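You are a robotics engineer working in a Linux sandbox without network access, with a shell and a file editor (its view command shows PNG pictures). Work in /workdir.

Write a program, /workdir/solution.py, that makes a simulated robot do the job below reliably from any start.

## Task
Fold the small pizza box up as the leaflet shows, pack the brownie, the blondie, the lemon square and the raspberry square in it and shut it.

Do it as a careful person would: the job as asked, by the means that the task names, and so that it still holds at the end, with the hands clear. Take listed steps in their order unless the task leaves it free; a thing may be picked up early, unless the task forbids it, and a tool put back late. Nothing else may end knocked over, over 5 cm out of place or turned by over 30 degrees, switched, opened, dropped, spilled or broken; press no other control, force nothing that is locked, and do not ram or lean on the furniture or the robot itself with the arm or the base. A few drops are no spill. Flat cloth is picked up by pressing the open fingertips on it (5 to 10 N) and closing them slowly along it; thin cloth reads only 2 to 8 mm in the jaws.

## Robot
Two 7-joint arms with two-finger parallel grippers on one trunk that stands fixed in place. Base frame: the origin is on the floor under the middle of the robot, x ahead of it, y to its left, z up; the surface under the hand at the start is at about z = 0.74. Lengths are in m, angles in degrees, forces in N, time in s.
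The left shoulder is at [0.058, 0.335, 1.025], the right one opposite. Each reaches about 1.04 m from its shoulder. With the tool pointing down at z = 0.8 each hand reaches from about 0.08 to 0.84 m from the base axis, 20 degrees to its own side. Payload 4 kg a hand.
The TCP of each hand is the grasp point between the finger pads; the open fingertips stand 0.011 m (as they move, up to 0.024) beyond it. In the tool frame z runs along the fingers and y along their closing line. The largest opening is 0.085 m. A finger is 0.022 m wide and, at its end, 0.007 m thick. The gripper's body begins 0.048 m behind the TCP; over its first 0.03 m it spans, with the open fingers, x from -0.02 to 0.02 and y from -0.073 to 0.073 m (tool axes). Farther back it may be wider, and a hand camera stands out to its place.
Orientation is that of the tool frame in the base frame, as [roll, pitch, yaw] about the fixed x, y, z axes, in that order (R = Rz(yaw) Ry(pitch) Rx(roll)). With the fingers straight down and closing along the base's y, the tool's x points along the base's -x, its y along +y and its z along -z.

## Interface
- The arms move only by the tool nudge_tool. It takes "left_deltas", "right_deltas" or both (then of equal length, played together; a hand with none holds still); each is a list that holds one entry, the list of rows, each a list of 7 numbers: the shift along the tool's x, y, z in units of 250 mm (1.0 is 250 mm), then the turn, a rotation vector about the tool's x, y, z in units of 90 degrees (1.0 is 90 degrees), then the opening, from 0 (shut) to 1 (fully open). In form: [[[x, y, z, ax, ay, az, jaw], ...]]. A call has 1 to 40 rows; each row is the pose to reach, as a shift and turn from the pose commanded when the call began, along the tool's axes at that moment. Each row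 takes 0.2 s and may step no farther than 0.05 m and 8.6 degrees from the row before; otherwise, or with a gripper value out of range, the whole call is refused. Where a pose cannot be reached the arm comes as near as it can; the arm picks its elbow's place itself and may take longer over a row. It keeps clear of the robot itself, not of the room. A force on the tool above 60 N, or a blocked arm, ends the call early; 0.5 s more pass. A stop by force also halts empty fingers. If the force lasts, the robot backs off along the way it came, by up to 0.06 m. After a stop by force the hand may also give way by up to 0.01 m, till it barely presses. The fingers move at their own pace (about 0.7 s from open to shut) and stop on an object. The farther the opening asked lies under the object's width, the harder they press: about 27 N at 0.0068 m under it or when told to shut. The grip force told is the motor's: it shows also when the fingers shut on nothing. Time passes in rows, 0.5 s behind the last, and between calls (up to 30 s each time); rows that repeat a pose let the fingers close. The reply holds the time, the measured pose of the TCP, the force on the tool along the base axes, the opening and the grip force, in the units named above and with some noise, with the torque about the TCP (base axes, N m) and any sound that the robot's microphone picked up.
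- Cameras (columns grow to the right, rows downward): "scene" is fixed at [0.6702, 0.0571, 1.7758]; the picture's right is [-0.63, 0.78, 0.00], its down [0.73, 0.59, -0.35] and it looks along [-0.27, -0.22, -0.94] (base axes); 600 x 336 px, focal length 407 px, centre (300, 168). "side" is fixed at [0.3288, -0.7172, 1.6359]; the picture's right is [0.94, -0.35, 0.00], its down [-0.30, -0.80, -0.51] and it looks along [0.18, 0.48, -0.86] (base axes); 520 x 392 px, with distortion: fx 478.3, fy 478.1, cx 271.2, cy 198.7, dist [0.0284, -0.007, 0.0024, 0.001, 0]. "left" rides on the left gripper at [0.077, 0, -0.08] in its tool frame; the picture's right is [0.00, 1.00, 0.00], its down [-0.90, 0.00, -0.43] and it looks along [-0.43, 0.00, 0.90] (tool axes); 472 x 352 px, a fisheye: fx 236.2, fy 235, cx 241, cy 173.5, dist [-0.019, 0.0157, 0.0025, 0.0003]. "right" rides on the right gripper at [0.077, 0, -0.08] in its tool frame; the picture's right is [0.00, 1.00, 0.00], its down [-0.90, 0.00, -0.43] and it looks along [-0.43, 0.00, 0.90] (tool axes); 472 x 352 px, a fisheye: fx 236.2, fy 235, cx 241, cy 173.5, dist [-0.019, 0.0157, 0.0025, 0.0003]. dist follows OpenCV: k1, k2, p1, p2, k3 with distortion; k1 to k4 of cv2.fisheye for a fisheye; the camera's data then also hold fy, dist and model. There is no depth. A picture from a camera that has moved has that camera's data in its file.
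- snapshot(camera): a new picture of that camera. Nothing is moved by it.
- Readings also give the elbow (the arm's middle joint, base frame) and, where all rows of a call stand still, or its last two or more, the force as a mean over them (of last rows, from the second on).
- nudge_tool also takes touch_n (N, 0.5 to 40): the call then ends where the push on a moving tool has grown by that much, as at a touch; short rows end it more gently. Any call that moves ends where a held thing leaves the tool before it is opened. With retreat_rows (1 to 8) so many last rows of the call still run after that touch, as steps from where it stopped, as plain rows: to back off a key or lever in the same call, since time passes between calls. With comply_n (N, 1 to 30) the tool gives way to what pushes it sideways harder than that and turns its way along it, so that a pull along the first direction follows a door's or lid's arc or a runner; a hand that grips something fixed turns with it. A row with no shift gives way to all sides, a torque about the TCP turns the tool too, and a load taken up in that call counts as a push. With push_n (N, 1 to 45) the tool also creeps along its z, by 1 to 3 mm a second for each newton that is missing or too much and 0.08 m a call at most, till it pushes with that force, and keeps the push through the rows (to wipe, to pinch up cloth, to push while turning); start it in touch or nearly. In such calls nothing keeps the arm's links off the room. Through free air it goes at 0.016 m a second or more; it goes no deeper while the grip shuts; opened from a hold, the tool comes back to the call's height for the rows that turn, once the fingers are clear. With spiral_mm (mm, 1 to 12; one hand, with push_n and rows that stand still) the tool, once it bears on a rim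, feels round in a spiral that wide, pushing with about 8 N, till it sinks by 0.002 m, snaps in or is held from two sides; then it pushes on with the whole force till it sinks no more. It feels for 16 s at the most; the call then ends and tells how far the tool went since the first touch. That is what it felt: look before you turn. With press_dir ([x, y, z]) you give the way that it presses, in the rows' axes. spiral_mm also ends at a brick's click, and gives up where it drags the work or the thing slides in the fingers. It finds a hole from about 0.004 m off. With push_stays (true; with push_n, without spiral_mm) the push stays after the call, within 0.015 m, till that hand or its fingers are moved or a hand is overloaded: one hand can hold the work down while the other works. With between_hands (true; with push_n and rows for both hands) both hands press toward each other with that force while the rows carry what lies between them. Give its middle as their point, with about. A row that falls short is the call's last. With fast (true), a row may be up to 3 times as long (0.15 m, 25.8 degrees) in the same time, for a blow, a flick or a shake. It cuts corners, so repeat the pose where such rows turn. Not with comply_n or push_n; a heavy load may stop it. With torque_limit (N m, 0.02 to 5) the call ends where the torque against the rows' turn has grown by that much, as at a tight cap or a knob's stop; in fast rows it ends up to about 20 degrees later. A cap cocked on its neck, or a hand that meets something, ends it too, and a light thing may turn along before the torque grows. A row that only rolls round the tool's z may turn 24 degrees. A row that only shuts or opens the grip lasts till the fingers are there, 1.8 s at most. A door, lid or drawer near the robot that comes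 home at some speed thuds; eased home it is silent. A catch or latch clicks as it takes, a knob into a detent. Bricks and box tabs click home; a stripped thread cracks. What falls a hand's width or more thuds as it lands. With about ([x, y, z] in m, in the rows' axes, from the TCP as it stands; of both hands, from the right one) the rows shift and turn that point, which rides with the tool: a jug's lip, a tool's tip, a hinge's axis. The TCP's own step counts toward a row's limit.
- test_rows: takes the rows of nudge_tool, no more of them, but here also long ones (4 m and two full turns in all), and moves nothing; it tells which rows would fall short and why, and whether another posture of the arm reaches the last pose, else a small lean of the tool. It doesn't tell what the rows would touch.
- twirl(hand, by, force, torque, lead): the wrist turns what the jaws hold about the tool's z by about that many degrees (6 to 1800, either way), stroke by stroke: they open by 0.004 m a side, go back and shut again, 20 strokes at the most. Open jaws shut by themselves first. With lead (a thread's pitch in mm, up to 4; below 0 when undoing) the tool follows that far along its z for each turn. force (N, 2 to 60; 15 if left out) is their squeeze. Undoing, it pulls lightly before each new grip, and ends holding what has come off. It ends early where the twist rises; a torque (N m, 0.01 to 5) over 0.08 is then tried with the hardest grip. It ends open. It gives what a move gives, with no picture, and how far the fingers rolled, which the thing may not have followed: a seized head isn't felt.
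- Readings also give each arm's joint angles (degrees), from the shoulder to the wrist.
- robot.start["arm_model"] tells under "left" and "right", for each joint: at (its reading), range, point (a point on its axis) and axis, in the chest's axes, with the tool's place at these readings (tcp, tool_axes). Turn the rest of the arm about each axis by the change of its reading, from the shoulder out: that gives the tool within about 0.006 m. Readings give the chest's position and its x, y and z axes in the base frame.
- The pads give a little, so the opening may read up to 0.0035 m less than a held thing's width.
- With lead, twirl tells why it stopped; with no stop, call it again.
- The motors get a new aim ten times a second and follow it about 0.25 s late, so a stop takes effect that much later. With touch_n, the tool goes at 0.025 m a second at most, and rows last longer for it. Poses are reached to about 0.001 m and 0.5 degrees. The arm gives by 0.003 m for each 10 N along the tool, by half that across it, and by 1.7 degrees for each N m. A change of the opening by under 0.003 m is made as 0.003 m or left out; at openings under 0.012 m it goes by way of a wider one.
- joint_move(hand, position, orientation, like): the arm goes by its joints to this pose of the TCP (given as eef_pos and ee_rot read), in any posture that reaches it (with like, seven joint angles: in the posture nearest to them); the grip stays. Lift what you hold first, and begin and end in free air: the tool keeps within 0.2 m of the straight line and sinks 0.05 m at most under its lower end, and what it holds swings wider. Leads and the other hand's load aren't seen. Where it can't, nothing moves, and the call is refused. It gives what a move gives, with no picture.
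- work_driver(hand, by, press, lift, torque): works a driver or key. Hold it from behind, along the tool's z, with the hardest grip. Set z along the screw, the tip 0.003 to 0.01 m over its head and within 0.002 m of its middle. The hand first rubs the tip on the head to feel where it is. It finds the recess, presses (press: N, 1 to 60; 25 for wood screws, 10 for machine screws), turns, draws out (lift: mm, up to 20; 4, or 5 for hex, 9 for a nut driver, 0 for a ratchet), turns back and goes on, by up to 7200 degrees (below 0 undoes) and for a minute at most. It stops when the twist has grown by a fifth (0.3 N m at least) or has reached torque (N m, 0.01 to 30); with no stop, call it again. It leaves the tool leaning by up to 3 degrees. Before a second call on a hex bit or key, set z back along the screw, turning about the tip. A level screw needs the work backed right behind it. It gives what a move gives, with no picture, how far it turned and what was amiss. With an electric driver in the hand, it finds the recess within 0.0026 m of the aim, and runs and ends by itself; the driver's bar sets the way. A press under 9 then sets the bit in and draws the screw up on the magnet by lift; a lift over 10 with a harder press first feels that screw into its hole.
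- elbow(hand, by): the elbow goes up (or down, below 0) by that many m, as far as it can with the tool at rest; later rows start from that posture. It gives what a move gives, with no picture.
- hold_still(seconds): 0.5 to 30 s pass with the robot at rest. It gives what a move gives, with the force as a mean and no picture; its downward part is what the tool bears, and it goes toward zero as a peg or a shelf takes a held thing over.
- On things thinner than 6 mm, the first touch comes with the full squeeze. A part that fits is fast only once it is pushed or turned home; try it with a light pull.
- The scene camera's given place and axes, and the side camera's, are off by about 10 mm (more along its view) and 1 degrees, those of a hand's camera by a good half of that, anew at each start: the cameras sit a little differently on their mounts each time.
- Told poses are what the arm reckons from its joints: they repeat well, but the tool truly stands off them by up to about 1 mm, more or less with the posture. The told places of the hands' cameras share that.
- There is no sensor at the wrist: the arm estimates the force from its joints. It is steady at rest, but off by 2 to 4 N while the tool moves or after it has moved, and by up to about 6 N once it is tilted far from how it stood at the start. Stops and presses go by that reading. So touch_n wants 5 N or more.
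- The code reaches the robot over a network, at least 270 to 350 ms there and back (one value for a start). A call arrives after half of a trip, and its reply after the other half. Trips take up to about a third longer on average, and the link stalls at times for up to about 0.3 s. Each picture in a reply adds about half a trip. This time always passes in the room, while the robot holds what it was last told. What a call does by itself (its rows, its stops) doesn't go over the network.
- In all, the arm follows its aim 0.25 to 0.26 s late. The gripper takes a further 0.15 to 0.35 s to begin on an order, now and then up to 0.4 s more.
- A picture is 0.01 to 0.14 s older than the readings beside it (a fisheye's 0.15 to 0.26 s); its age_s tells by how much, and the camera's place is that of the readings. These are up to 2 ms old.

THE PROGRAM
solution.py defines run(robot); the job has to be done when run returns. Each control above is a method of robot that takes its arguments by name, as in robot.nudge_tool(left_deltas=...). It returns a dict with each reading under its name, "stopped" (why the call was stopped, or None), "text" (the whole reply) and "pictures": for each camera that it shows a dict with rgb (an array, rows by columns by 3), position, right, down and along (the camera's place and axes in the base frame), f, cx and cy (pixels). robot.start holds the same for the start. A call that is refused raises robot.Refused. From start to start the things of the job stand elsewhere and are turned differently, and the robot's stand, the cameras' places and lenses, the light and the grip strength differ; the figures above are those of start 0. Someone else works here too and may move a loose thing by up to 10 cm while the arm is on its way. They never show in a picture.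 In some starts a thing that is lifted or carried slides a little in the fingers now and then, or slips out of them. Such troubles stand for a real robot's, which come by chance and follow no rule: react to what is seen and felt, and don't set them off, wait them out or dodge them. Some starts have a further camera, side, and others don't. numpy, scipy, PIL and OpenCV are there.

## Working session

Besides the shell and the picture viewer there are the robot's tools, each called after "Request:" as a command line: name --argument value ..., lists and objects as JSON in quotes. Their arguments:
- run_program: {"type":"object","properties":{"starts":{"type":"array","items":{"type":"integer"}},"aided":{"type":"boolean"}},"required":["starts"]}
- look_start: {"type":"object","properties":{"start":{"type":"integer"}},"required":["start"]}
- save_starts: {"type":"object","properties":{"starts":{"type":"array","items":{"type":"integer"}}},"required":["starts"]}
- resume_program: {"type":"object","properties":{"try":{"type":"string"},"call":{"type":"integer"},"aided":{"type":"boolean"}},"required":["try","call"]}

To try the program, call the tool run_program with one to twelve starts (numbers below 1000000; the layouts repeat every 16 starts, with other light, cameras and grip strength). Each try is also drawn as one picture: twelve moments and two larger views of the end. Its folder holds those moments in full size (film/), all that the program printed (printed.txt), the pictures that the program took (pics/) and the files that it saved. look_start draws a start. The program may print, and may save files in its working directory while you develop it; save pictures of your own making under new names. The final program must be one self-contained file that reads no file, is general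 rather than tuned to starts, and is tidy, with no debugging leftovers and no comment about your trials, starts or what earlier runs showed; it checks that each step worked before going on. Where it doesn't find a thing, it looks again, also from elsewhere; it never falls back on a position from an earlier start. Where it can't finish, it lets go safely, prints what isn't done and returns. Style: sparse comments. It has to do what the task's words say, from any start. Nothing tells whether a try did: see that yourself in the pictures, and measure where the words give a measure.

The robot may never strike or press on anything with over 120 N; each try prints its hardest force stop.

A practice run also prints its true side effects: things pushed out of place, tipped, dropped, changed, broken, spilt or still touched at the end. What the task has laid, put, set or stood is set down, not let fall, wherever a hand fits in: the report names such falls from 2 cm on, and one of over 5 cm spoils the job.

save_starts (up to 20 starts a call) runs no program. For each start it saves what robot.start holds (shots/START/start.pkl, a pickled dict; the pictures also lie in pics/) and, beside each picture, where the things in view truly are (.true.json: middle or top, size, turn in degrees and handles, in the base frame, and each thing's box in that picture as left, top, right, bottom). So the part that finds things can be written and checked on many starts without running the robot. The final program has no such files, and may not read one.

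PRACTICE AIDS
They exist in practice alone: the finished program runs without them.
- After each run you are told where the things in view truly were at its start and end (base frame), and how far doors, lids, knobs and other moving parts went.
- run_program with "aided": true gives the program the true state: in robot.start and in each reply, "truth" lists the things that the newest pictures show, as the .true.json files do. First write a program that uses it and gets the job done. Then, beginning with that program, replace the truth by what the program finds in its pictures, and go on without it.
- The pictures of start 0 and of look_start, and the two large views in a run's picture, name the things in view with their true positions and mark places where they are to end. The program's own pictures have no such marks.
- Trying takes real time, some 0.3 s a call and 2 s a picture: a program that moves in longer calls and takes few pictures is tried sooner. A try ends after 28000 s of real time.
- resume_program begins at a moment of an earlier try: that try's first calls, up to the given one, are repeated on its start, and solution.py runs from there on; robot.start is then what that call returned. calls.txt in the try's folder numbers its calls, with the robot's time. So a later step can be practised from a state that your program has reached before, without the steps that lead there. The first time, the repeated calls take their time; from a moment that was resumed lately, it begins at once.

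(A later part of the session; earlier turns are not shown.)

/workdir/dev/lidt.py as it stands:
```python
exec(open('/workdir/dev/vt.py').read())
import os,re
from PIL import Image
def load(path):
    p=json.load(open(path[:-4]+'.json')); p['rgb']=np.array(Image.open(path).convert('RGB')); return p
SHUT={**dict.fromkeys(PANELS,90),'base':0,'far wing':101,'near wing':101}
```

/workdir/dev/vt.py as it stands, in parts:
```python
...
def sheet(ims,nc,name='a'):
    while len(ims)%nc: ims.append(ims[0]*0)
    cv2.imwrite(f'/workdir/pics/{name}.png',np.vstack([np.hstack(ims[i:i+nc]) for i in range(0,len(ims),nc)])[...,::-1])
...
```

View /workdir/pics/a.png

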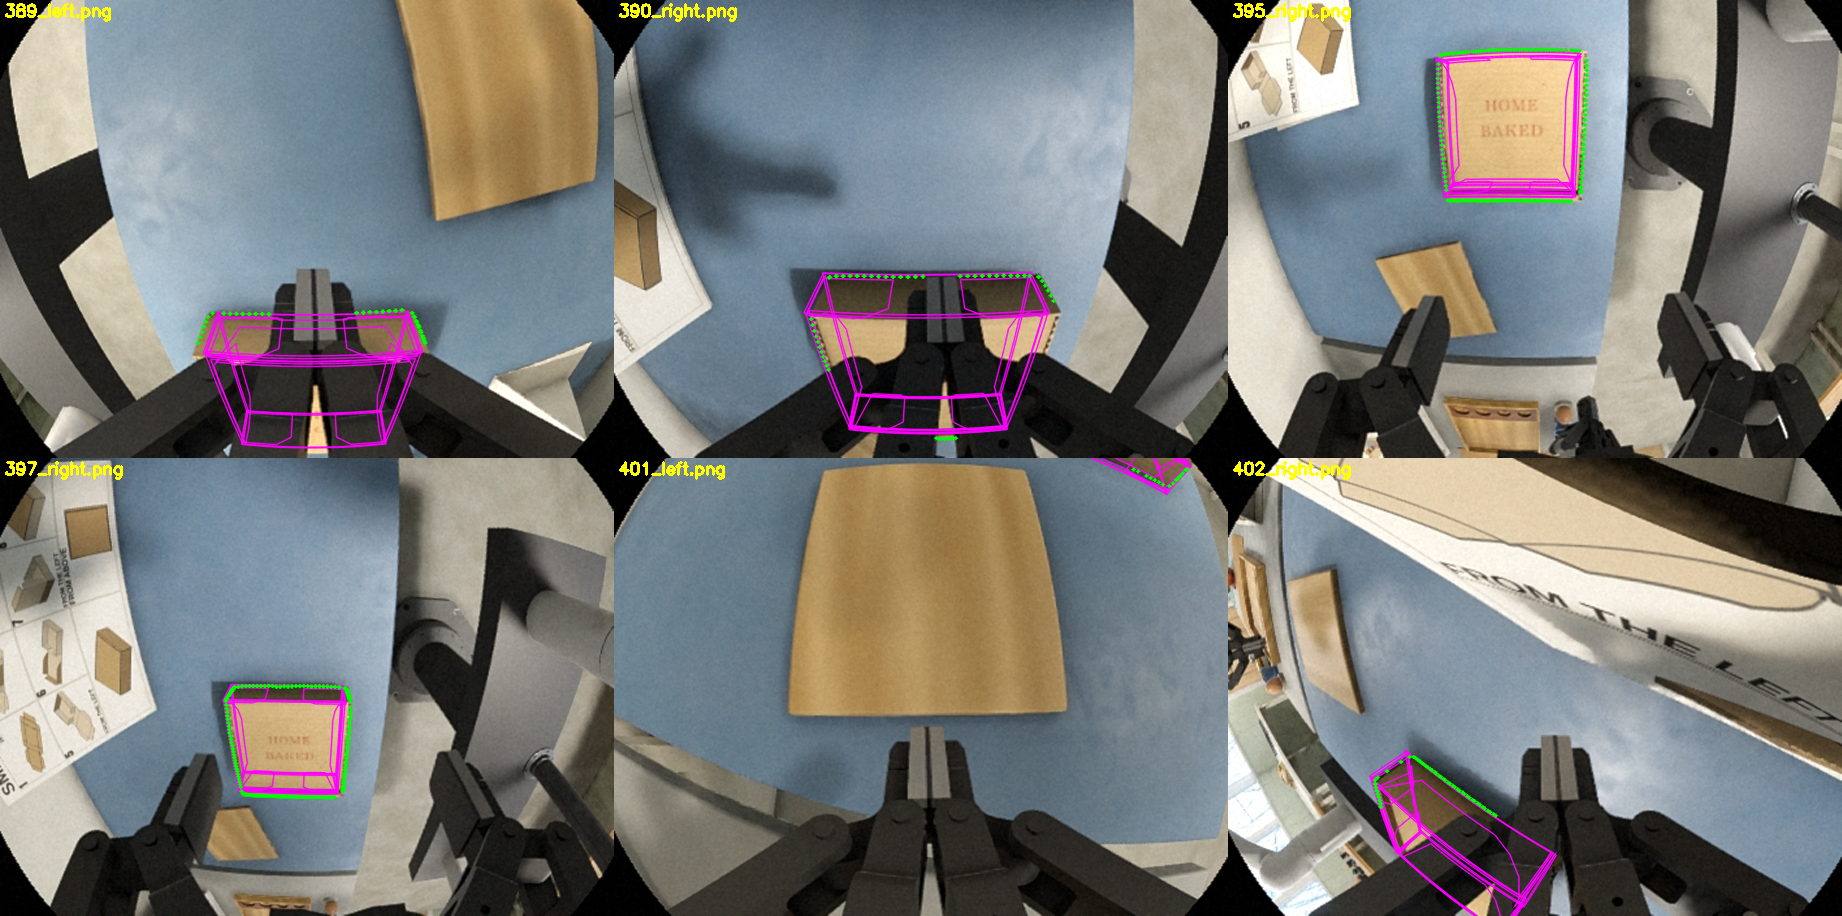

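```bash
cd /workdir; cat > /tmp/t.py <<'EOF'
exec(open('/workdir/dev/lidt.py').read())
fs=sorted(glob.glob('/workdir/runs/063_start101/pics/*.png'))[-16:-4]
ims=[]
for f in fs:
    im=load(f)['rgb'].copy(); cv2.putText(im,os.path.basename(f),(4,16),0,.55,(255,255,0),2); ims.append(im)
sheet(ims,4)
EOF
python3 /tmp/t.py; grep -h "MEASURE lid" runs/06[12]_*/log.txt runs/053_*/log.txt | sort | uniq -c
```

```text
      4    MEASURE lid 88 true 94
      5    MEASURE lid 89 true 94
     11    MEASURE lid 90 true 94
```

View /workdir/pics/a.png

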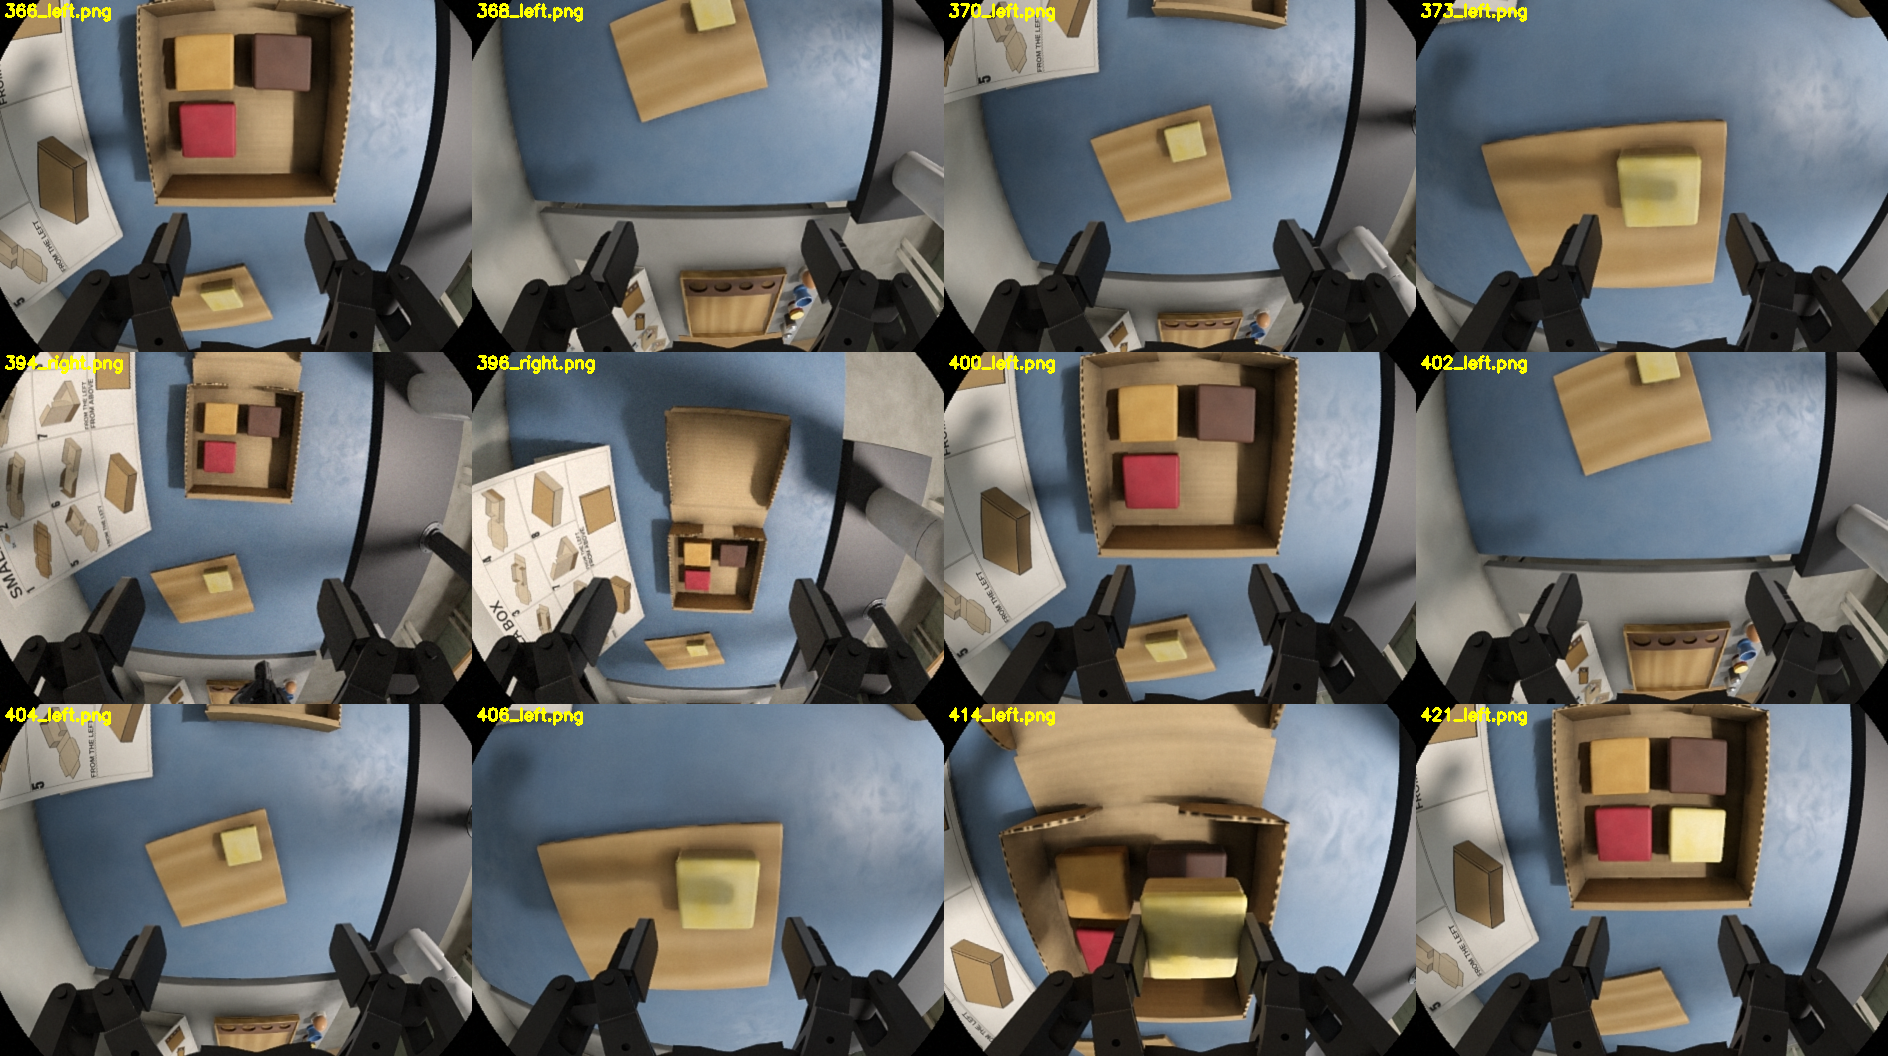

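```bash
cd /workdir && ls && wc -l src/* && cmp solution.py pure_063.py && echo same && cat src/d_work.py
```

```text
build.sh
cam.py
dev
ed.py
full.py
hull.py
last.sh
lg.sh
mk.py
mk.sh
pics
pure_063.py
runs
sheet.py
shots
show.py
sm.sh
solution.py
src
start0
t.py
t2.py
tab.py
x2.sh
  126 src/a_model.py
  206 src/b_view.py
  188 src/c_hands.py
  222 src/d_work.py
  482 src/e_job.py
 1224 total
same
PLACE = {'x': 0.01, 'y': 0.01, 'yaw': 3}
HOLD, DRAG = 32, 12  # newtons
MOST_GIVE = 0.031  # an arm that stays much farther behind its aim counts as blocked


def above(x, y, height, heading, opening=0.085):
    return Pose(np.array([x, y, TABLE + height]), pointing(heading), opening)


class Bench:
    """Knows where the box lies and how far it is folded, and keeps it in a place that both hands reach."""

    def __init__(self, robot):
        self.hands = Hands(robot)
        self.mounts = {hand: np.zeros(6) for hand in HANDS}
        self.state, self.fixed = {}, set()
        self.inland = self.clearance = self.goal = None
        self.holder = self.held = self.contact = None

    def point(self, point):
        return rot(Z, self.state['yaw']) @ point + (self.state['x'], self.state['y'], TABLE)

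    def inside(self, point):
        """A point of the base frame in the box frame."""
        return (point - self.point((0, 0, 0))) @ rot(Z, self.state['yaw'])

    def pose(self, point, heading, lean=(0, 0), opening=0.0, offset=(0, 0)):
        """A fingertip pose given in the box frame."""
        return tip_at(self.point(point), rot(Z, self.state['yaw']) @ pointing(heading, lean), opening, offset)

    def resting(self, point, heading, lean=(0, 0)):
        """The shut fingers with their lowest corner at the height of `point`."""
        pose = self.pose(point, heading, lean)
        return shifted(pose, Z * (np.abs(pose.turn[2, :2]) @ (0.011, 0.007)))

    def slant(self, hand, point):
        """The least lean toward x that keeps the wrist from coming too near its shoulder."""
        x, y, _ = self.point(point) - self.hands.arms[hand].points[1]
        return max(0, np.sqrt(max(0, 0.262 ** 2 - y ** 2)) - x) * 172

    def pressed(self, hand, pose, force):
        """What to command for the hand to bear `force` (box frame) when it is stopped at `pose`."""
        give = self.hands.give(hand) @ rot(Z, self.state['yaw']) @ force
        return shifted(pose, -give / max(1, np.linalg.norm(give) / MOST_GIVE))

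    def view(self, hand):
        return View(self.hands.call('snapshot', camera=hand)['pictures'][hand], hand, self.mounts[hand])

    def refit(self, views, spans=(14, 9, 5, 3, 3)):
        folded = {name: 10 if name in EARS.values() else 4 for name in PANELS
                  if self.state.get(name) and name not in self.fixed}
        state, share = fit(views, self.state, {**PLACE, **folded}, spans)
        if share < 0.6:
            raise Setback('the box is not where it was')
        self.state = state

    def look(self, *hands):
        self.refit([self.view(hand) for hand in hands or HANDS])

    def measure(self, name, views, angles):
        """Finds a crease's angle from the silhouette; the one on record wins among equals."""
        on_record = self.state.get(name, 0)

        def score(angle):
            return sum(view.agreement({**self.state, name: angle}) for view in views) - abs(angle - on_record)

        self.state[name] = max(angles, key=score) or 0.1
        with suppress(Setback):
            self.refit(views)
        return self.state[name]

    def survey(self):
        """Finds the blank, calibrates both hand cameras on it and maps the free table."""
        hands = self.hands
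        hands.ready()
        views = [self.view(hand) for hand in HANDS]
        hands.travel(right=above(0.42, -0.2, 0.36, -90))
        views.append(self.view('right'))
        self.state = search(views, {}, range(-180, 180, 4))
        x, y, _ = self.point((0, -0.08, 0))
        x, y = np.clip(x, 0.36, 0.56), np.clip(y, -0.35, 0)
        tour = [('right', above(x - 0.06, y, 0.18, 0)), ('right', above(0.42, y - 0.1, 0.36, 90)),
                ('left', above(0.42, y + 0.1, 0.36, 90)), ('left', above(x - 0.06, y + 0.05, 0.18, 0)),
                ('left', above(x, y + 0.12, 0.2, -90))]
        for hand, pose in tour:
            hands.travel(**{'right': above(0.4, y - 0.3, 0.3, -90), hand: pose})
            views.append(self.view(hand))
        for mount in self.mounts.values():
            mount[:] = 0
        self.state, share = fit(views, self.state, PLACE, (20, 14, 10, 6, 4, 3, 3), HANDS)
        if share < 0.85:
            raise Setback('the flat box was not found')
        self.map_table(views)

    def map_table(self, views):
        small = np.ones((3, 3), np.uint8)
        bare = cv2.morphologyEx((seen_as(views, 'table') > 0.5).astype(np.uint8), cv2.MORPH_OPEN, small)
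        blank = cv2.dilate(footprint(self.state), small)
        _, labels, sizes, _ = cv2.connectedComponentsWithStats(bare | cv2.dilate(blank, small))
        bare &= labels == 1 + sizes[1:, cv2.CC_STAT_AREA].argmax()
        table = cv2.fillConvexPoly(np.zeros_like(bare), cv2.convexHull(cv2.findNonZero(bare)), 1)
        free = cv2.morphologyEx(bare | blank, cv2.MORPH_CLOSE, small) & table
        taken = cv2.erode(table, small, iterations=3) & (1 - free)
        self.inland, self.clearance = (cv2.distanceTransform(mask, cv2.DIST_L2, 5) * CELL for mask in (table, 1 - taken))

        # The room that the flat blank and the fingers around it need.
        x, y = np.meshgrid(np.arange(-40, 41) * CELL, np.arange(-80, 81) * CELL, indexing='ij')
        room = (x > -0.158) & (x < 0.175) & (y > -0.385) & (y < 0.16) | (abs(x) < 0.095) & (y > 0) & (y < 0.24)
        blocked = cv2.filter2D(1.0 - free, -1, room.astype(float))
        reach = np.linalg.norm(GRID - self.hands.arms['left'].points[1, :2], axis=2)
        cost = (0.002 * blocked + np.abs(GRID[..., 0] - 0.45) + 1.5 * np.abs(reach - 0.635)
                + 1.5 * np.maximum(0.18 - self.inland, 0))
        cost[GRID[..., 1] > -0.05] = np.inf
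        self.goal = np.r_[GRID.reshape(-1, 2)[cost.argmin()], 0]

    def margin(self, point):
        """How far a point of the base frame lies from the table's edge."""
        return map_coordinates(self.inland, cells(point)[::-1, None], order=1)[0]

    def park(self, *hands):
        self.holder = None if self.holder in hands else self.holder
        places = {'left': above(0.4, self.goal[1] + 0.33, 0.22, 45, 0.0),
                  'right': above(0.4, self.goal[1] - 0.33, 0.22, -45, 0.0)}
        self.hands.travel(**{hand: places[hand] for hand in hands})

    def withdraw(self):
        """Lets go and takes both hands straight up."""
        self.holder = None
        widths = {hand: self.hands.reply[hand + '_grip_width'] for hand in HANDS}
        loose = {hand: Pose(*self.hands.measured(hand), min(width + 0.012, 0.085) * (width > 0.003))
                 for hand, width in widths.items()}
        self.hands.move(**loose, rest=3)
        self.hands.travel(**{hand: pose._replace(position=np.r_[pose.position[:2], max(pose.position[2], TABLE + 0.24)])
                             for hand, pose in loose.items()})

    def regroup(self, step):
        """Clears the hands and finds the box anew from above, with the panel that was being folded."""
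        self.withdraw()
        self.park(*HANDS)
        views = []
        for y, heading in ((0.05, -90), (-0.2, -90)):
            self.hands.travel(right=above(min(self.goal[0], 0.45), self.goal[1] + y, 0.34, heading))
            views.append(self.view('right'))
        self.park('right')
        self.state = search(views, self.state, self.state['yaw'] + np.arange(-60, 61, 4))
        self.state = fit(views, self.state, PLACE, (16, 12, 8, 5, 3))[0]
        if step in (*SIDES.values(), *WINGS.values(), 'flap'):
            self.measure(step, views, range(0, 106, 3))
        self.refit(views)

    def drag_path(self, spots):
        """Places (x, y, yaw) that lead the box to its goal by the detour that keeps it clearest of things."""
        start = np.array([self.state[k] for k in PLACE])
        goal = np.r_[self.goal[:2], start[2] - np.clip(wrap(start[2]), -50, 50)]
        rim = outlines({**self.state, 'x': 0, 'y': 0, 'yaw': 0})[0][0, ::3]

        def nearness(field, points, path, margin):
            turned = (points[:, 0] + 1j * points[:, 1]) * np.exp(1j * np.radians(path[:, 2:]))
            column, row = cells(np.dstack([turned.real, turned.imag]) + path[:, None, :2]).T
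            return np.maximum(margin - map_coordinates(field, [row, column], order=1), 0).max(axis=0).mean()

        def cost(path):
            length = np.linalg.norm(np.diff(path * (1, 1, 0.003), axis=0), axis=1).sum()
            return nearness(self.clearance, rim, path, 0.025) + nearness(self.inland, spots, path, 0.05) + 0.02 * length

        detours = [(start + goal) / 2 + (dx, dy, (goal[2] - start[2]) * ahead)
                   for dx, dy, ahead in product(*[np.linspace(-0.08, 0.08, 9)] * 2, (-0.5, 0, 0.5))]
        return min((np.vstack([np.linspace(start, via, 8), np.linspace(via, goal, 8)[1:]]) for via in detours),
                   key=cost)

    def astray(self, slack):
        off = np.array([self.state[k] for k in PLACE]) - self.goal
        return np.hypot(*off[:2]) > 0.012 * slack or abs(wrap(off[2])) > 3.5 * slack

    def slide(self):
        """Draws the box to its goal under a fingertip of each hand."""
        hands = self.hands
        for _ in range(4):
            if not self.astray(1):
                return
            self.park(*HANDS)
            spots = np.array(sorted([(0, 0.03, CARD), (0, -0.229, CARD)], key=lambda spot: -self.point(spot)[1]))
            midway = self.state['yaw'] - np.clip(wrap(self.state['yaw']), -50, 50) / 2
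            grips = dict(zip(HANDS, zip(spots, (65 - midway, -65 - midway))))
            hands.travel(**{hand: self.pose(spot + Z * 0.04, heading) for hand, (spot, heading) in grips.items()})
            self.look()
            paths = {hand: [self.pose(spot + Z * z, heading) for z in (0.01, 0)] for hand, (spot, heading) in grips.items()}
            for place in self.drag_path(spots):
                self.state.update(zip(PLACE, place))
                for hand, (spot, heading) in grips.items():
                    paths[hand].append(self.pressed(hand, self.pose(spot, heading), Z * DRAG))
            for hand, (spot, heading) in grips.items():
                path = paths[hand]
                way = path[-1].position - path[-8].position
                length = np.linalg.norm(way) + 1e-4
                lag = way / length * min(0.8 * length + 0.005, 0.025)
                path += [shifted(path[-1], lag)] + [shifted(self.pose(spot + Z * z, heading), lag) for z in (0.01, 0.09)]
            hands.move(**paths, step=0.012, rest=1)
            self.refit([self.view(hand) for hand in HANDS], (30, 20, 12, 8, 5, 3))
        if self.astray(2):
            raise Setback('the box could not be slid into place')

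    def hold(self, hand, spot, heading, lean):
        """Pins the card to the table with shut fingers, unless they do so already."""
        if (self.holder, self.held) == (hand, (spot, heading, lean)):
            return
        if self.astray(2.5):
            self.slide()
        self.park(*HANDS)
        self.hands.travel(**{hand: self.resting((*spot, 0.03), heading, lean)})
        self.look()
        self.holder, self.held = hand, (spot, heading, lean)
        self.contact = self.resting((*spot, CARD), heading, lean)
        self.hands.go(hand, [shifted(self.contact, Z * 0.008), self.contact, self.bracing(0 * Z)], step=0.006)
        if self.hands.load(hand)[2] < HOLD / 2:
            raise Setback('the hand does not hold the box')

    def bracing(self, push):
        """The holding hand's pose that takes half of the other hand's sideways `push` off the table's friction."""
        return self.pressed(self.holder, self.contact, Z * HOLD + push * (0.5, 0.5, 0))
```

```bash
cd /workdir && cat src/e_job.py
```

```text
# How the idle hand holds the card down: hand, spot, heading, lean away from the working hand.
HOLD_FOR_NEAR_SIDE = 'right', (0.04, 0), -30, (12, -24)
HOLD_FOR_FAR_SIDE = 'left', (-0.035, 0), -180, (-4, 24)
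HOLD_FOR_FRONT = 'right', (0, -0.048), 0, (0, -25)
HOLD_FOR_LID = 'left', (0, -0.222), -90, (0, 38)
HOLD_FOR_BACK = 'right', (0, -0.168), -90, (0, -15)
FINGER = 0.007
GRIPS = 0.055, 0.0512, 0.0478  # openings; closing in small steps leaves no dent
GRIP_HEIGHT, CARRY = 0.006, 0.07  # of the fingertips, over a cake's foot and over the table
SPOTS = [(0.035, -0.035), (-0.035, -0.035), (0.035, 0.031), (-0.035, 0.031)]


def arc(angle):
    return np.array([cosd(angle), sind(angle)])


def inner_wall_point(wall, curl, distance):
    """(y, z) on the inner wall's outer face; `curl` is the angle of both upper creases together."""
    return ((WALL, CARD / 2) + RISE * arc(wall) + RIM * arc(wall + curl / 2) + distance * arc(wall + curl)
            + CARD / 2 * arc(wall + curl - 90))


class Job(Bench):
    def work(self, hand, path, pushes, **options):
        """Moves the working hand while the holding hand braces against its pushes."""
        self.hands.move(**{hand: path, self.holder: [self.bracing(push) for push in pushes]}, **options)

    def press_edge(self, hand, edge, push):
        """Slides the finger along the table against an edge, and corrects the box's place by where it stops."""
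        out = rot(Z, self.state['yaw']) @ push / np.linalg.norm(push)
        clear = shifted(edge, out * 0.006)
        self.hands.go(hand, shifted(clear, Z * 0.005))
        self.work(hand, [self.pressed(hand, clear, Z * 7), self.pressed(hand, edge, push + Z * 7)], [0 * Z, -push],
                  step=0.004)
        error = (self.hands.measured(hand)[0] - edge.position) @ out
        if abs(error) > 0.007:
            raise Setback('the finger missed the edge')
        self.state.update(x=self.state['x'] + error * out[0], y=self.state['y'] + error * out[1])
        self.work(hand, [self.pressed(hand, shifted(edge, out * error), push + Z * 4)], [-push], step=0.004)

    def fold(self, name, hand, crease, out, length, heading, lean, over, grip):
        """Raises a panel by friction on its edge, then bends it on to `over` and waits for the crease to set.

        The finger's whole width has to bear on the edge at first, so the hand takes its `lean` only on the way up.
        """
        hands, out = self.hands, np.r_[out, 0.0]
        slant = self.slant(hand, np.r_[crease, 0] + out * (length + FINGER))

        def at(r, z, angle):
            share = np.interp(angle, (40, 90), (0, 1))
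            return self.resting(np.r_[crease, z] + out * (r + FINGER), heading, (slant * (1 - share), lean * share))

        def rising(angle):
            share = np.interp(angle, (32, 80), (1, 0)) * flat
            force = grip * share * (out * (1 + sind(angle) / 4) + Z * sind(angle) / 3)
            return self.pressed(hand, at(*arc(angle) * (length - 0.009 * (1 - share)), angle), force), -force

        def bending(angle):
            radius = length - 0.012 + 0.014 * (name in WINGS.values()) * np.interp(angle, (125, 165), (0, 1))
            r, z = arc(angle) * (radius, min(radius, length)) + CARD / 2 * (arc(angle - 90) + (0, 1))
            return self.pose(np.r_[crease, z] + out * (r + FINGER), heading, (0, lean))

        flat = self.state.get(name, 0) < 30
        start = 0 if flat else self.state[name]
        r, z = arc(start) * length + (0.006, 0 if flat else -0.012)
        hands.travel(**{hand: at(r, max(z, 0) + 0.025, start)})
        self.look()
        if flat:
            self.press_edge(hand, at(length, 0, 0), out * grip)
            self.work(hand, *zip(*map(rising, range(4, 33, 4))), step=0.004)
            if hands.load(hand) @ rot(Z, self.state['yaw']) @ out < 4:
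                raise Setback(f'the finger slipped off the {name}')
        else:
            hands.go(hand, at(r, z, start), step=0.01)
        self.work(hand, *zip(*map(rising, np.linspace(min(max(start, 40), 90), 90, 6))), step=0.006)
        self.state[name] = 85
        if self.measure(name, [self.view(hand) for hand in HANDS], range(0, 106, 5)) < 55:
            raise Setback(f'the {name} fell back')
        hands.go(hand, [bending(angle) for angle in np.linspace(95, over, 10)], step=0.008)
        hands.wait(9)
        hands.go(hand, [bending(angle) for angle in np.linspace(over, 70, 7)] + [at(length * 0.45, 0.07, 90)], step=0.015)

    def side(self, s, attempt):
        hand, heading = ('left', 90) if s < 0 else ('right', -90)
        self.hold(*(HOLD_FOR_NEAR_SIDE if s < 0 else HOLD_FOR_FAR_SIDE))
        self.fold(SIDES[s], hand, (s * SIDE, 0), (s, 0), SIDE_LENGTH, heading, 0, 174, 20 + 3 * attempt)
        self.state.update({SIDES[s]: 90, EARS[s, 1]: -45, EARS[s, -1]: -45})
        self.hands.travel(**{hand: self.pose((s * 0.02, -s * 0.05, 0.1), heading)}, height=0.07)
        if self.measure(SIDES[s], [self.view(hand)], range(0, 116, 3)) < 80:
            raise Setback(f'the {SIDES[s]} is not up')

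    def ear(self, s, t, attempt):
        """An ear digs into the flat wall under it if its side leans in, so the side is eased out and the push kept low."""
        hands = self.hands
        hand, heading = ('left', 90) if t > 0 else ('right', -90)
        self.hold(*(HOLD_FOR_FRONT if t > 0 else HOLD_FOR_FAR_SIDE))

        def finger(point):
            return self.pose(point, heading, (self.slant(hand, point), 0))

        def at(angle, z=0.015):
            along, behind = np.array([[-sind(angle), cosd(angle), 0], [cosd(angle), sind(angle), 0]]) * (s, t, 0)
            return finger((s * SIDE, t * EAR, z) + along * np.interp(angle, (45, 120), (0.049, 0.036))
                          + behind * (CARD / 2 + np.abs(behind) @ (0.01, 0.011, 0)))

        if self.state[SIDES[s]] > 85:
            inside = [finger((s * (SIDE - gap), t * 0.064, z)) for gap, z in [(0.032, 0.07), (0.032, 0.036), (0, 0.036)]]
            hands.travel(**{hand: inside[0]}, height=0.07)
            hands.go(hand, inside[1:] + inside[1::-1], step=0.012)
            self.state[SIDES[s]] = 83
        hands.travel(**{hand: at(-70, 0.07)}, height=0.07)
        self.look()
        hands.go(hand, [at(-70), at(-45)], step=0.012)
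        if not hands.go(hand, [at(angle) for angle in range(-30, 61, 15)], step=0.012, touch_n=12):
            raise Setback(f'the {EARS[s, t]} jammed')
        hands.go(hand, [at(angle, 0.015 + (angle - 60) / 13000) for angle in np.linspace(75, 152, 7)], step=0.012)
        hands.wait(9)
        hands.go(hand, [at(angle, 0.022) for angle in np.linspace(152, 70, 6)] + [at(70, 0.08)], step=0.015, rest=1)
        self.state[EARS[s, t]] = 90
        if self.measure(EARS[s, t], [self.view(hand)], [*range(-60, 11, 5), 90]) < 45:
            raise Setback(f'the {EARS[s, t]} is not in')

    def square_sides(self):
        """Nudges the sides upright, which lowers the ears so that the wall's top can come down on them."""
        for s in SIDES:
            def at(gap, z=0.036):
                return self.pose((s * (SIDE + CARD / 2 + FINGER + gap), 0.05, z), 90)

            self.hands.travel(left=at(0.018, 0.07), height=0.1)
            self.hands.move(left=[at(0.018), at(-0.006), at(0.01)], step=0.005)
            self.state[SIDES[s]] = 91

    def curl_front(self, attempt):
        """Lifts the front's edge, stands the front wall up and curls the inner wall over the ears."""
        hands, edge = self.hands, WALL + RISE + RIM + INNER_LENGTH

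        def at(y, z):
            return self.pose((0, y + FINGER, z), -180)

        hands.travel(left=at(edge + 0.006, 0.025))
        self.look()
        push = Y * (19 + 3 * attempt)
        self.press_edge('left', at(edge, 0), push)
        path = [self.pressed('left', at(*(0.146, 0) + arc(angle) * (edge - 0.146)), push @ Y * np.r_[0, arc(min(angle, 40))])
                for angle in range(8, 57, 8)]
        self.work('left', path, [-push], step=0.003, rest=15)
        if hands.load('left')[1] < 3:
            raise Setback('the finger slipped off the front edge')
        self.work('left', [at(edge - 0.005, 0.03), at(edge + 0.006, 0.015), at(edge + 0.005, 0.002)], [0 * Y], step=0.012)
        stages = [(0, 16, 1), (6, 28, 4), (15, 42, 4), (35, 52, 4), (60, 55, 3), (90, 55, 2), (93, 80, 0), (93, 100, 0),
                  (93, 115, 0), (93, 130, 0)]
        self.work('left', [at(*inner_wall_point(wall, curl, 0.036) - (deeper / 1000, 0)) for wall, curl, deeper in stages],
                  [-push, -push / 2, 0 * Y], step=0.005)
        hands.wait(8)
        back = [at(*inner_wall_point(wall, curl, 0.036)) for wall, curl in [(90, 100), (80, 75), (55, 60)]]
        hands.move(left=back + [at(0.15, 0.1)], step=0.012)
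        self.state.update({'front wall': 47, 'wall top': 17, 'inner wall': 61})

    def lock_front(self):
        """Pinches the inner wall against the front wall and presses on their top till the tabs click home."""
        hands = self.hands

        def jaws(outer, inner):
            gap = np.subtract(inner, outer)
            turn = pointing(-180, (0, np.degrees(np.arctan2(gap[1], -gap[0])))) @ rot(Y, -24)
            return tip_at(self.point((-0.015, *np.add(outer, inner) / 2)), rot(Z, self.state['yaw']) @ turn, np.hypot(*gap))

        def wide(wall):
            outer = (WALL, CARD / 2) + 0.04 * arc(wall) + CARD / 2 * arc(wall - 90)
            return outer, outer + 0.084 * arc(130)

        def pinch(opening):
            return jaws((EAR + 0.005, 0.014), (EAR - 0.005, 0.014))._replace(opening=opening)

        def back_out(reason):
            hands.move(left=(approach + raising + closing)[::-1], step=0.008, turn=5)
            self.state.update({'front wall': 52, 'wall top': 25, 'inner wall': 75})
            raise Setback(reason)

        raising = [jaws(*wide(wall)) for wall in (35, 45, 60, 75, 90)]
        approach = [shifted(raising[0], (0, 0.03, 0.06)), shifted(raising[0], (0, 0.025, 0.015))]
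        stages = [((WALL - 0.0005, z), inner_wall_point(92, curl, distance)) for curl, z, distance in
                  [(60, 0.04, 0.033), (100, 0.037, 0.033), (120, 0.03, 0.034), (130, 0.026, 0.035), (140, 0.022, 0.036),
                   (155, 0.017, 0.037), (168, 0.015, 0.037), (180, 0.014, 0.037)]]
        closing = [jaws(*points) for points in
                   [*np.linspace(wide(90), stages[0], 7)[1:], np.mean(stages[:2], axis=0), *stages[1:]]]
        hands.travel(left=approach[0])
        self.look()
        hands.move(left=[approach[1], raising[0]])
        hands.move(left=raising, step=0.008)
        clicks = hands.clicks
        for pose in closing:  # the jaws go first: if they lag, the inner finger slides off the wall's end
            hands.move(left=[hands.aim['left']._replace(opening=pose.opening), pose], step=0.004, turn=3)
            if hands.reply['left_grip_width'] > pose.opening + 0.014:
                back_out('the inner wall jammed between the jaws')
        for _ in range(5):
            hands.move(left=pinch(0), rest=12)
            gap = hands.reply['left_grip_width']
            hands.move(left=pinch(gap + 0.002), rest=4)
            if gap < 0.0135:
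                break
        self.holder = None
        top = self.pose((0.06, 0.087, 0.056), -90)
        hands.travel(right=shifted(top, Z * 0.02), height=0.08)
        hands.move(right=top, step=0.004)
        for force in (38, 42, 46, 50, 52, 52, 52, 52):
            hands.move(right=self.pressed('right', top, Z * force), step=0.004)
            hands.move(left=pinch(0), rest=4)
            hands.move(left=pinch(0.0075), rest=4)
            hands.move(left=self.pressed('left', shifted(pinch(0.0075), -Z * 0.004), Z * 28), step=0.003, rest=2)
            hands.move(left=[pinch(0.0075), pinch(0.0105)], rest=4)
            if hands.clicks > clicks:
                break
        hands.move(right=[top, shifted(top, Z * 0.04)], step=0.012)
        self.park('right')
        if hands.clicks == clicks:
            back_out('the tabs did not click')
        hands.move(left=pinch(0.04), rest=3)
        hands.travel(left=self.pose((0, 0.08, 0.14), -90, opening=0.04))

    def front(self, attempt):
        self.hold(*HOLD_FOR_FRONT)
        if self.state.get('front wall', 0) < 30:
            self.curl_front(attempt)
        self.square_sides()
        self.lock_front()
        locked = ['front wall', 'wall top', 'inner wall', EARS[1, 1], EARS[-1, 1], *SIDES.values()]
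        self.state.update(dict.fromkeys(locked, 90))
        if self.measure('front wall', [self.view('left')], range(30, 91, 3)) < 78:
            raise Setback('the front wall is not locked')
        self.state.update(dict.fromkeys(locked, 90))
        self.fixed.update(locked)

    def around_holder(self):
        self.hands.travel(right=self.pose((0, -0.37, 0.12), -90, (0, -18)))

    def wing(self, s, attempt):
        finger = s * (WING + WING_LENGTH + FINGER), -0.226, 0
        if self.margin(self.point(finger)) < 0.018:
            self.slide()
        hand, spot, heading, (_, lean) = HOLD_FOR_LID
        self.hold(hand, spot, heading, (round(self.slant('right', finger)), lean))
        self.fold(WINGS[s], 'right', (s * WING, -0.226), (s, 0), WING_LENGTH, -90, -21, 168, 21 + 2 * attempt)
        self.around_holder()
        self.state[WINGS[s]] = 101
        if self.measure(WINGS[s], [self.view(hand) for hand in HANDS], range(0, 131, 3)) < 94:
            raise Setback(f'the {WINGS[s]} is not up')

    def flap(self, attempt):
        """The flap is left springy, so that it catches behind the front wall."""
        self.hold(*HOLD_FOR_LID)
        self.fold('flap', 'right', (0, -FLAP), (0, -1), FLAP_LENGTH, 0, 0, 112, 20 + 3 * attempt)
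        self.hands.travel(right=self.pose((0, -0.37, 0.12), -90))
        self.state['flap'] = 65
        if self.measure('flap', [self.view(hand) for hand in HANDS], range(0, 121, 3)) < 50:
            raise Setback('the flap is not up')

    def back_wall(self, attempt):
        """Bends the back wall's crease by tipping the tray up while the lid is held, and lays the tray down again."""
        hands, lean = self.hands, 35
        self.hold(*HOLD_FOR_BACK)

        def at(angle, preload):
            normal, tangent, width = arc(angle), arc(angle + 90), arc(180 - lean)
            along = 0.031 - 0.011 * (width @ tangent) if width @ normal < 0 else 0.009 + 0.011 * (width @ tangent)
            y, z = (-WALL, CARD / 2) + normal * (0.1845 - preload + 0.011 * abs(width @ normal)) + tangent * along
            return self.pose((0, y, z), -90, (0, lean))

        preload = 0.008 + 0.003 * attempt
        hands.travel(left=at(0, -0.015), height=0.09)
        self.look()
        self.work('left', [at(0, preload)], [-12 * Y], step=0.005)
        self.work('left', [at(angle, preload - angle / 30000) for angle in range(5, 91, 5)],
                  [-12 * Y * cosd(angle) for angle in range(5, 91, 5)], step=0.02)
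        hands.wait(9)
        lowering = [at(angle, 0.005) for angle in range(80, -1, -10)] + [at(0, 0), at(0, -0.01)]
        rising = [self.pose((0, *(-WALL, 0.005) + 0.0765 * arc(180 - angle)), -90, (0, 0.4 * angle - 15))
                  for angle in range(0, 71, 14)]
        hands.move(left=lowering, right=[hands.aim['right']] * 6 + rising, step=0.048)
        self.holder = None
        hands.travel(left=self.pose((0, 0.05, 0.14), -90), right=self.pose((0, -0.3, 0.22), -90), height=0.2)
        self.state.update({'back wall': 20, 'lid': -3})
        if self.measure('back wall', [self.view(hand) for hand in HANDS], range(0, 61, 2)) < 6:
            raise Setback('the back wall was not bent')

    def cakes_near(self, middle, reach):
        """Cakes in the left hand's view, each at the height of what it lies on: box, bare table or board."""
        view, cakes = self.view('left'), []
        ring = np.c_[0.042 * arc(np.arange(0, 360, 15)).T, np.full(24, -CAKE_HEIGHT)]

        def ground(place):
            x, y, _ = self.inside(place)
            if abs(x) < SIDE and abs(y) < WALL:
                return CARD
            return 0 if view.sample(view.table, view.project(place + ring), 0).mean() > 0.55 else BOARD

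        for cake in find_cakes(view, middle, reach, TABLE + BOARD + CAKE_HEIGHT):
            height = ground(cake.place)
            if height == BOARD:
                cakes.append(cake)
            else:
                cakes += find_cakes(view, cake.place[:2], 0.055, TABLE + height + CAKE_HEIGHT)[:1]
        return [cake for cake in cakes if self.margin(cake.place) > 0]

    def spot_of(self, cake, slack=0.013):
        return next((spot for spot in SPOTS if np.abs(self.inside(cake.place)[:2] - spot).max() < slack), None)

    def look_in_box(self):
        """The spots that are still free, and the cakes that lie in the box beside their spots."""
        self.hands.travel(left=self.pose((0, 0.05, 0.14), -90, opening=0.06))
        view = self.view('left')
        self.refit([view])
        cakes = find_cakes(view, self.point((0, 0, 0))[:2], 0.115, TABLE + CARD + CAKE_HEIGHT)
        cakes = [cake for cake in cakes if np.abs(self.inside(cake.place)[:2]).max() < 0.07]
        taken = [self.spot_of(cake) for cake in cakes]
        return [spot for spot in SPOTS if spot not in taken], [cake for cake in cakes if not self.spot_of(cake)]

    def loose_cakes(self):
        """Looks over the table, from further places if need be, for cakes that are not yet packed."""
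        for x, y in ((0.48, 0.24), (0.48, 0.05), (0.4, 0.4), (0.45, -0.15), (0.35, 0.1), (0.56, 0.3)):
            self.hands.travel(left=above(x, y, 0.28, -90), height=0.2)
            cakes = [cake for cake in self.cakes_near((x + 0.03, y), 0.27) if not self.spot_of(cake)]
            if cakes:
                return cakes
        raise Setback('no cake was found')

    def room(self, cake, heading, cakes):
        """How free the places of both fingers beside a cake are of other cakes and of the box's walls."""
        gaps = [0.02]
        for side in (-0.04, 0.04):
            finger = cake.place + rot(Z, heading) @ Y * side
            gaps.append(abs((np.abs(self.inside(finger)[:2]) - (SIDE, EAR)).max()) - 0.008)
            gaps += [np.abs((finger - other.place) @ rot(Z, other.yaw))[:2].max() - CAKE / 2 - 0.008
                     for other in cakes if other is not cake]
        return min(gaps)

    def pick(self, cakes):
        """Takes the cake with the most room around it, looking again from close by till it lies still."""
        hands, choices = self.hands, cakes
        for _ in range(5):
            cake, heading = max(((cake, cake.yaw + quarter) for cake in choices for quarter in (-90, 0)),
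                                key=lambda choice: self.room(*choice, cakes) - abs(choice[1] + 90) * 2e-5)
            if np.linalg.norm((hands.aim['left'].position - cake.place)[:2]) < 0.008 and choices is not cakes:
                break
            hands.travel(left=tip_at(np.r_[cake.place[:2], TABLE + CARRY], pointing(heading), 0.066), height=CARRY)
            cakes = self.cakes_near(cake.place[:2], 0.15)
            choices = sorted((other for other in cakes if not self.spot_of(other, 0.007)),
                             key=lambda other: np.linalg.norm(other.place - cake.place))[:1]
            if not choices:
                raise Setback('the cake is gone')
        grip = tip_at(cake.place + Z * (GRIP_HEIGHT - CAKE_HEIGHT), pointing(heading), 0.066)
        hands.move(left=tip_at(np.r_[cake.place[:2], TABLE + CARRY], pointing(heading), 0.066))
        if not hands.move(left=[shifted(grip, Z * 0.025), grip], step=0.01, touch_n=6):
            raise Setback('a finger met something beside the cake')
        for opening in GRIPS:
            hands.move(left=grip._replace(opening=opening), rest=4)
        if not self.holds_cake():
            raise Setback('the cake was not gripped')
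        return hands.aim['left']

    def holds_cake(self):
        for _ in range(4):
            if self.hands.reply['left_gripper_force'] > 0.45:
                return True
            self.hands.wait(0.5)
        return False

    def carry(self, goal):
        """Takes the cake to above `goal`, low over the table and higher only near the box."""
        start, path = self.hands.aim['left'], []
        spin = Rotation.from_matrix(start.turn.T @ goal.turn).as_rotvec(degrees=True)
        for share in np.linspace(0, 1, 2 + int(np.linalg.norm(goal.position - start.position) / 0.025)):
            place = start.position + (goal.position - start.position) * share
            x, y, _ = self.inside(place)
            height = CARRY if abs(x) < 0.15 and y < 0.15 else CARRY - 0.022
            path.append(tip_at(np.r_[place[:2], TABLE + height], start.turn @ rot(spin, share), start.opening))
        self.hands.move(left=path, step=0.03, rest=1)

    def set_down(self, pose):
        self.hands.move(left=shifted(pose, Z * 0.012), step=0.02)
        self.hands.move(left=pose, step=0.004)
        self.hands.move(left=pose._replace(opening=0.058), rest=3)

    def pack(self, count, attempt):
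        self.park('right')
        free, astray = self.look_in_box()
        if len(SPOTS) - len(free) >= count:
            return
        grip = self.pick(astray or self.loose_cakes())
        lookout, goal = (self.pose((free[0][0], y, CARD + GRIP_HEIGHT), -90, opening=grip.opening)
                         for y in (SPOTS[0][1], free[0][1]))
        try:
            self.carry(lookout)
            if not self.holds_cake():
                raise Setback('the cake slipped out of the fingers')
            view = self.view('left')
            view.hide(self.hands.aim['left'].position + list(product((-0.04, 0.04), (-0.034, 0.034), (-0.034, 0.01))))
            if fit([view], self.state, {'x': 0.002, 'y': 0.002}, (6, 6))[1] < 0.6:
                raise Setback('the box is not where it was')
            self.carry(goal)
        except Setback:
            if self.holds_cake():
                self.carry(grip)
                self.set_down(grip)
            raise
        self.set_down(goal)
        if len(SPOTS) - len(self.look_in_box()[0]) < count:
            raise Setback('the cake is not in its place')

    def shut(self, attempt):
        """The right hand swings back wall and lid over, then spans them while the left tucks the flap in."""
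        hands = self.hands

        def on_lid(wall, slope, distance):
            return (-WALL, CARD / 2) + RISE * arc(180 - wall) + distance * arc(180 - slope) + CARD / 2 * arc(270 - slope)

        def at(y, z, lean=-30, opening=0.0):
            return self.pose((0, y, z), 0, (0, lean), opening, (0, -opening / 2 - FINGER))

        def span(gape, slack=-0.001):
            y, z = on_lid(90, 180 - gape, 0.072)
            return at(y, z, -gape - 10, (y + WALL + CARD / 2 + slack) / cosd(gape + 10) - FINGER)

        def tuck(y, z, lean=20):
            return self.pose((0, y, z), -90, (0, lean), offset=(0.011, 0))

        hands.travel(left=tuck(0.11, 0.07, 35), right=at(-0.36, 0.05), height=0.15)
        self.look()
        hands.move(left=tuck(0.096, 0.03, 35), right=at(-0.36, 0.025), step=0.02)
        hands.move(right=[at(-0.295, 0.025)] + [at(*on_lid(angle, angle, 0.16)) for angle in range(15, 91, 15)]
                   + [at(*on_lid(90, 110, 0.155))], step=0.025)
        hands.move(left=[tuck(0.11, 0.05, 30), tuck(0.14, 0.09)])
        stages = [(120, 0.13, 0.02), (130, 0.11, 0.05), (140, 0.09, 0.082), (150, 0.075, 0.082), (160, 0.072, 0.082)]
        hands.move(right=[at(*on_lid(90, slope, distance), -30, opening) for slope, distance, opening in stages], step=0.015)
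        hands.move(right=span(17), step=0.005, rest=3)
        hands.move(left=[tuck(0.112, 0.088), tuck(0.097, 0.082), tuck(0.085, 0.074), tuck(0.066, 0.07)], step=0.005)
        for gape, y, z in [(14, 0.067, 0.064), (11, 0.07, 0.062), (8, 0.074, 0.062)]:
            hands.move(left=tuck(y, z), right=span(gape), step=0.004)
        hands.move(left=[tuck(0.11, 0.07), tuck(0.12, 0.1)], step=0.01)
        hands.move(right=[span(gape) for gape in (4, 0, -4)], step=0.004)
        top = self.resting((0, 0.065, RISE + CARD), -90, (0, 20))
        hands.move(left=[shifted(top, Z * 0.04), top, self.pressed('left', top, Z * 10)], step=0.008)
        hands.wait(10)
        hands.move(right=[span(0, 0.008), span(12, 0.008)], step=0.004, rest=2)
        hands.move(left=[top, shifted(top, Z * 0.03)], step=0.004)
        self.state.update({'back wall': 90, 'lid': 90, 'flap': 90})
        hands.travel(left=self.pose((0, 0.2, 0.1), 90), right=self.pose((0, -0.15, 0.1), -90))
        hands.wait(10)
        if self.measure('lid', [self.view(hand) for hand in HANDS], range(0, 95, 2)) < 84:
            raise Setback('the lid is not shut')

    def steps(self):
        return ([('find the box', lambda attempt: self.survey()), ('slide it into place', lambda attempt: self.slide())]
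                + [(SIDES[s], partial(self.side, s)) for s in (-1, 1)]
                + [(EARS[s, t], partial(self.ear, s, t)) for s, t in ((1, -1), (-1, -1), (-1, 1), (1, 1))]
                + [('front wall', self.front)]
                + [(WINGS[s], partial(self.wing, s)) for s in (1, -1)]
                + [('flap', self.flap), ('back wall', self.back_wall)]
                + [(f'cake {count}', partial(self.pack, count)) for count in (1, 2, 3, 4)]
                + [('shut the lid', self.shut)])


def succeeds(job, name, step):
    for attempt in range(4):
        try:
            if attempt and job.goal is not None:
                job.regroup(name)
            step(attempt)
            return True
        except Setback as reason:
            print(f'{name}: {reason}')
    return False


def run(robot):
    job = Job(robot)
    steps = job.steps()
    while steps and succeeds(job, *steps[0]):
        steps.pop(0)
    with suppress(Setback):
        job.withdraw()
    print('Not done: ' + ', '.join(name for name, _ in steps) if steps else 'The box is folded, packed and shut.')
```

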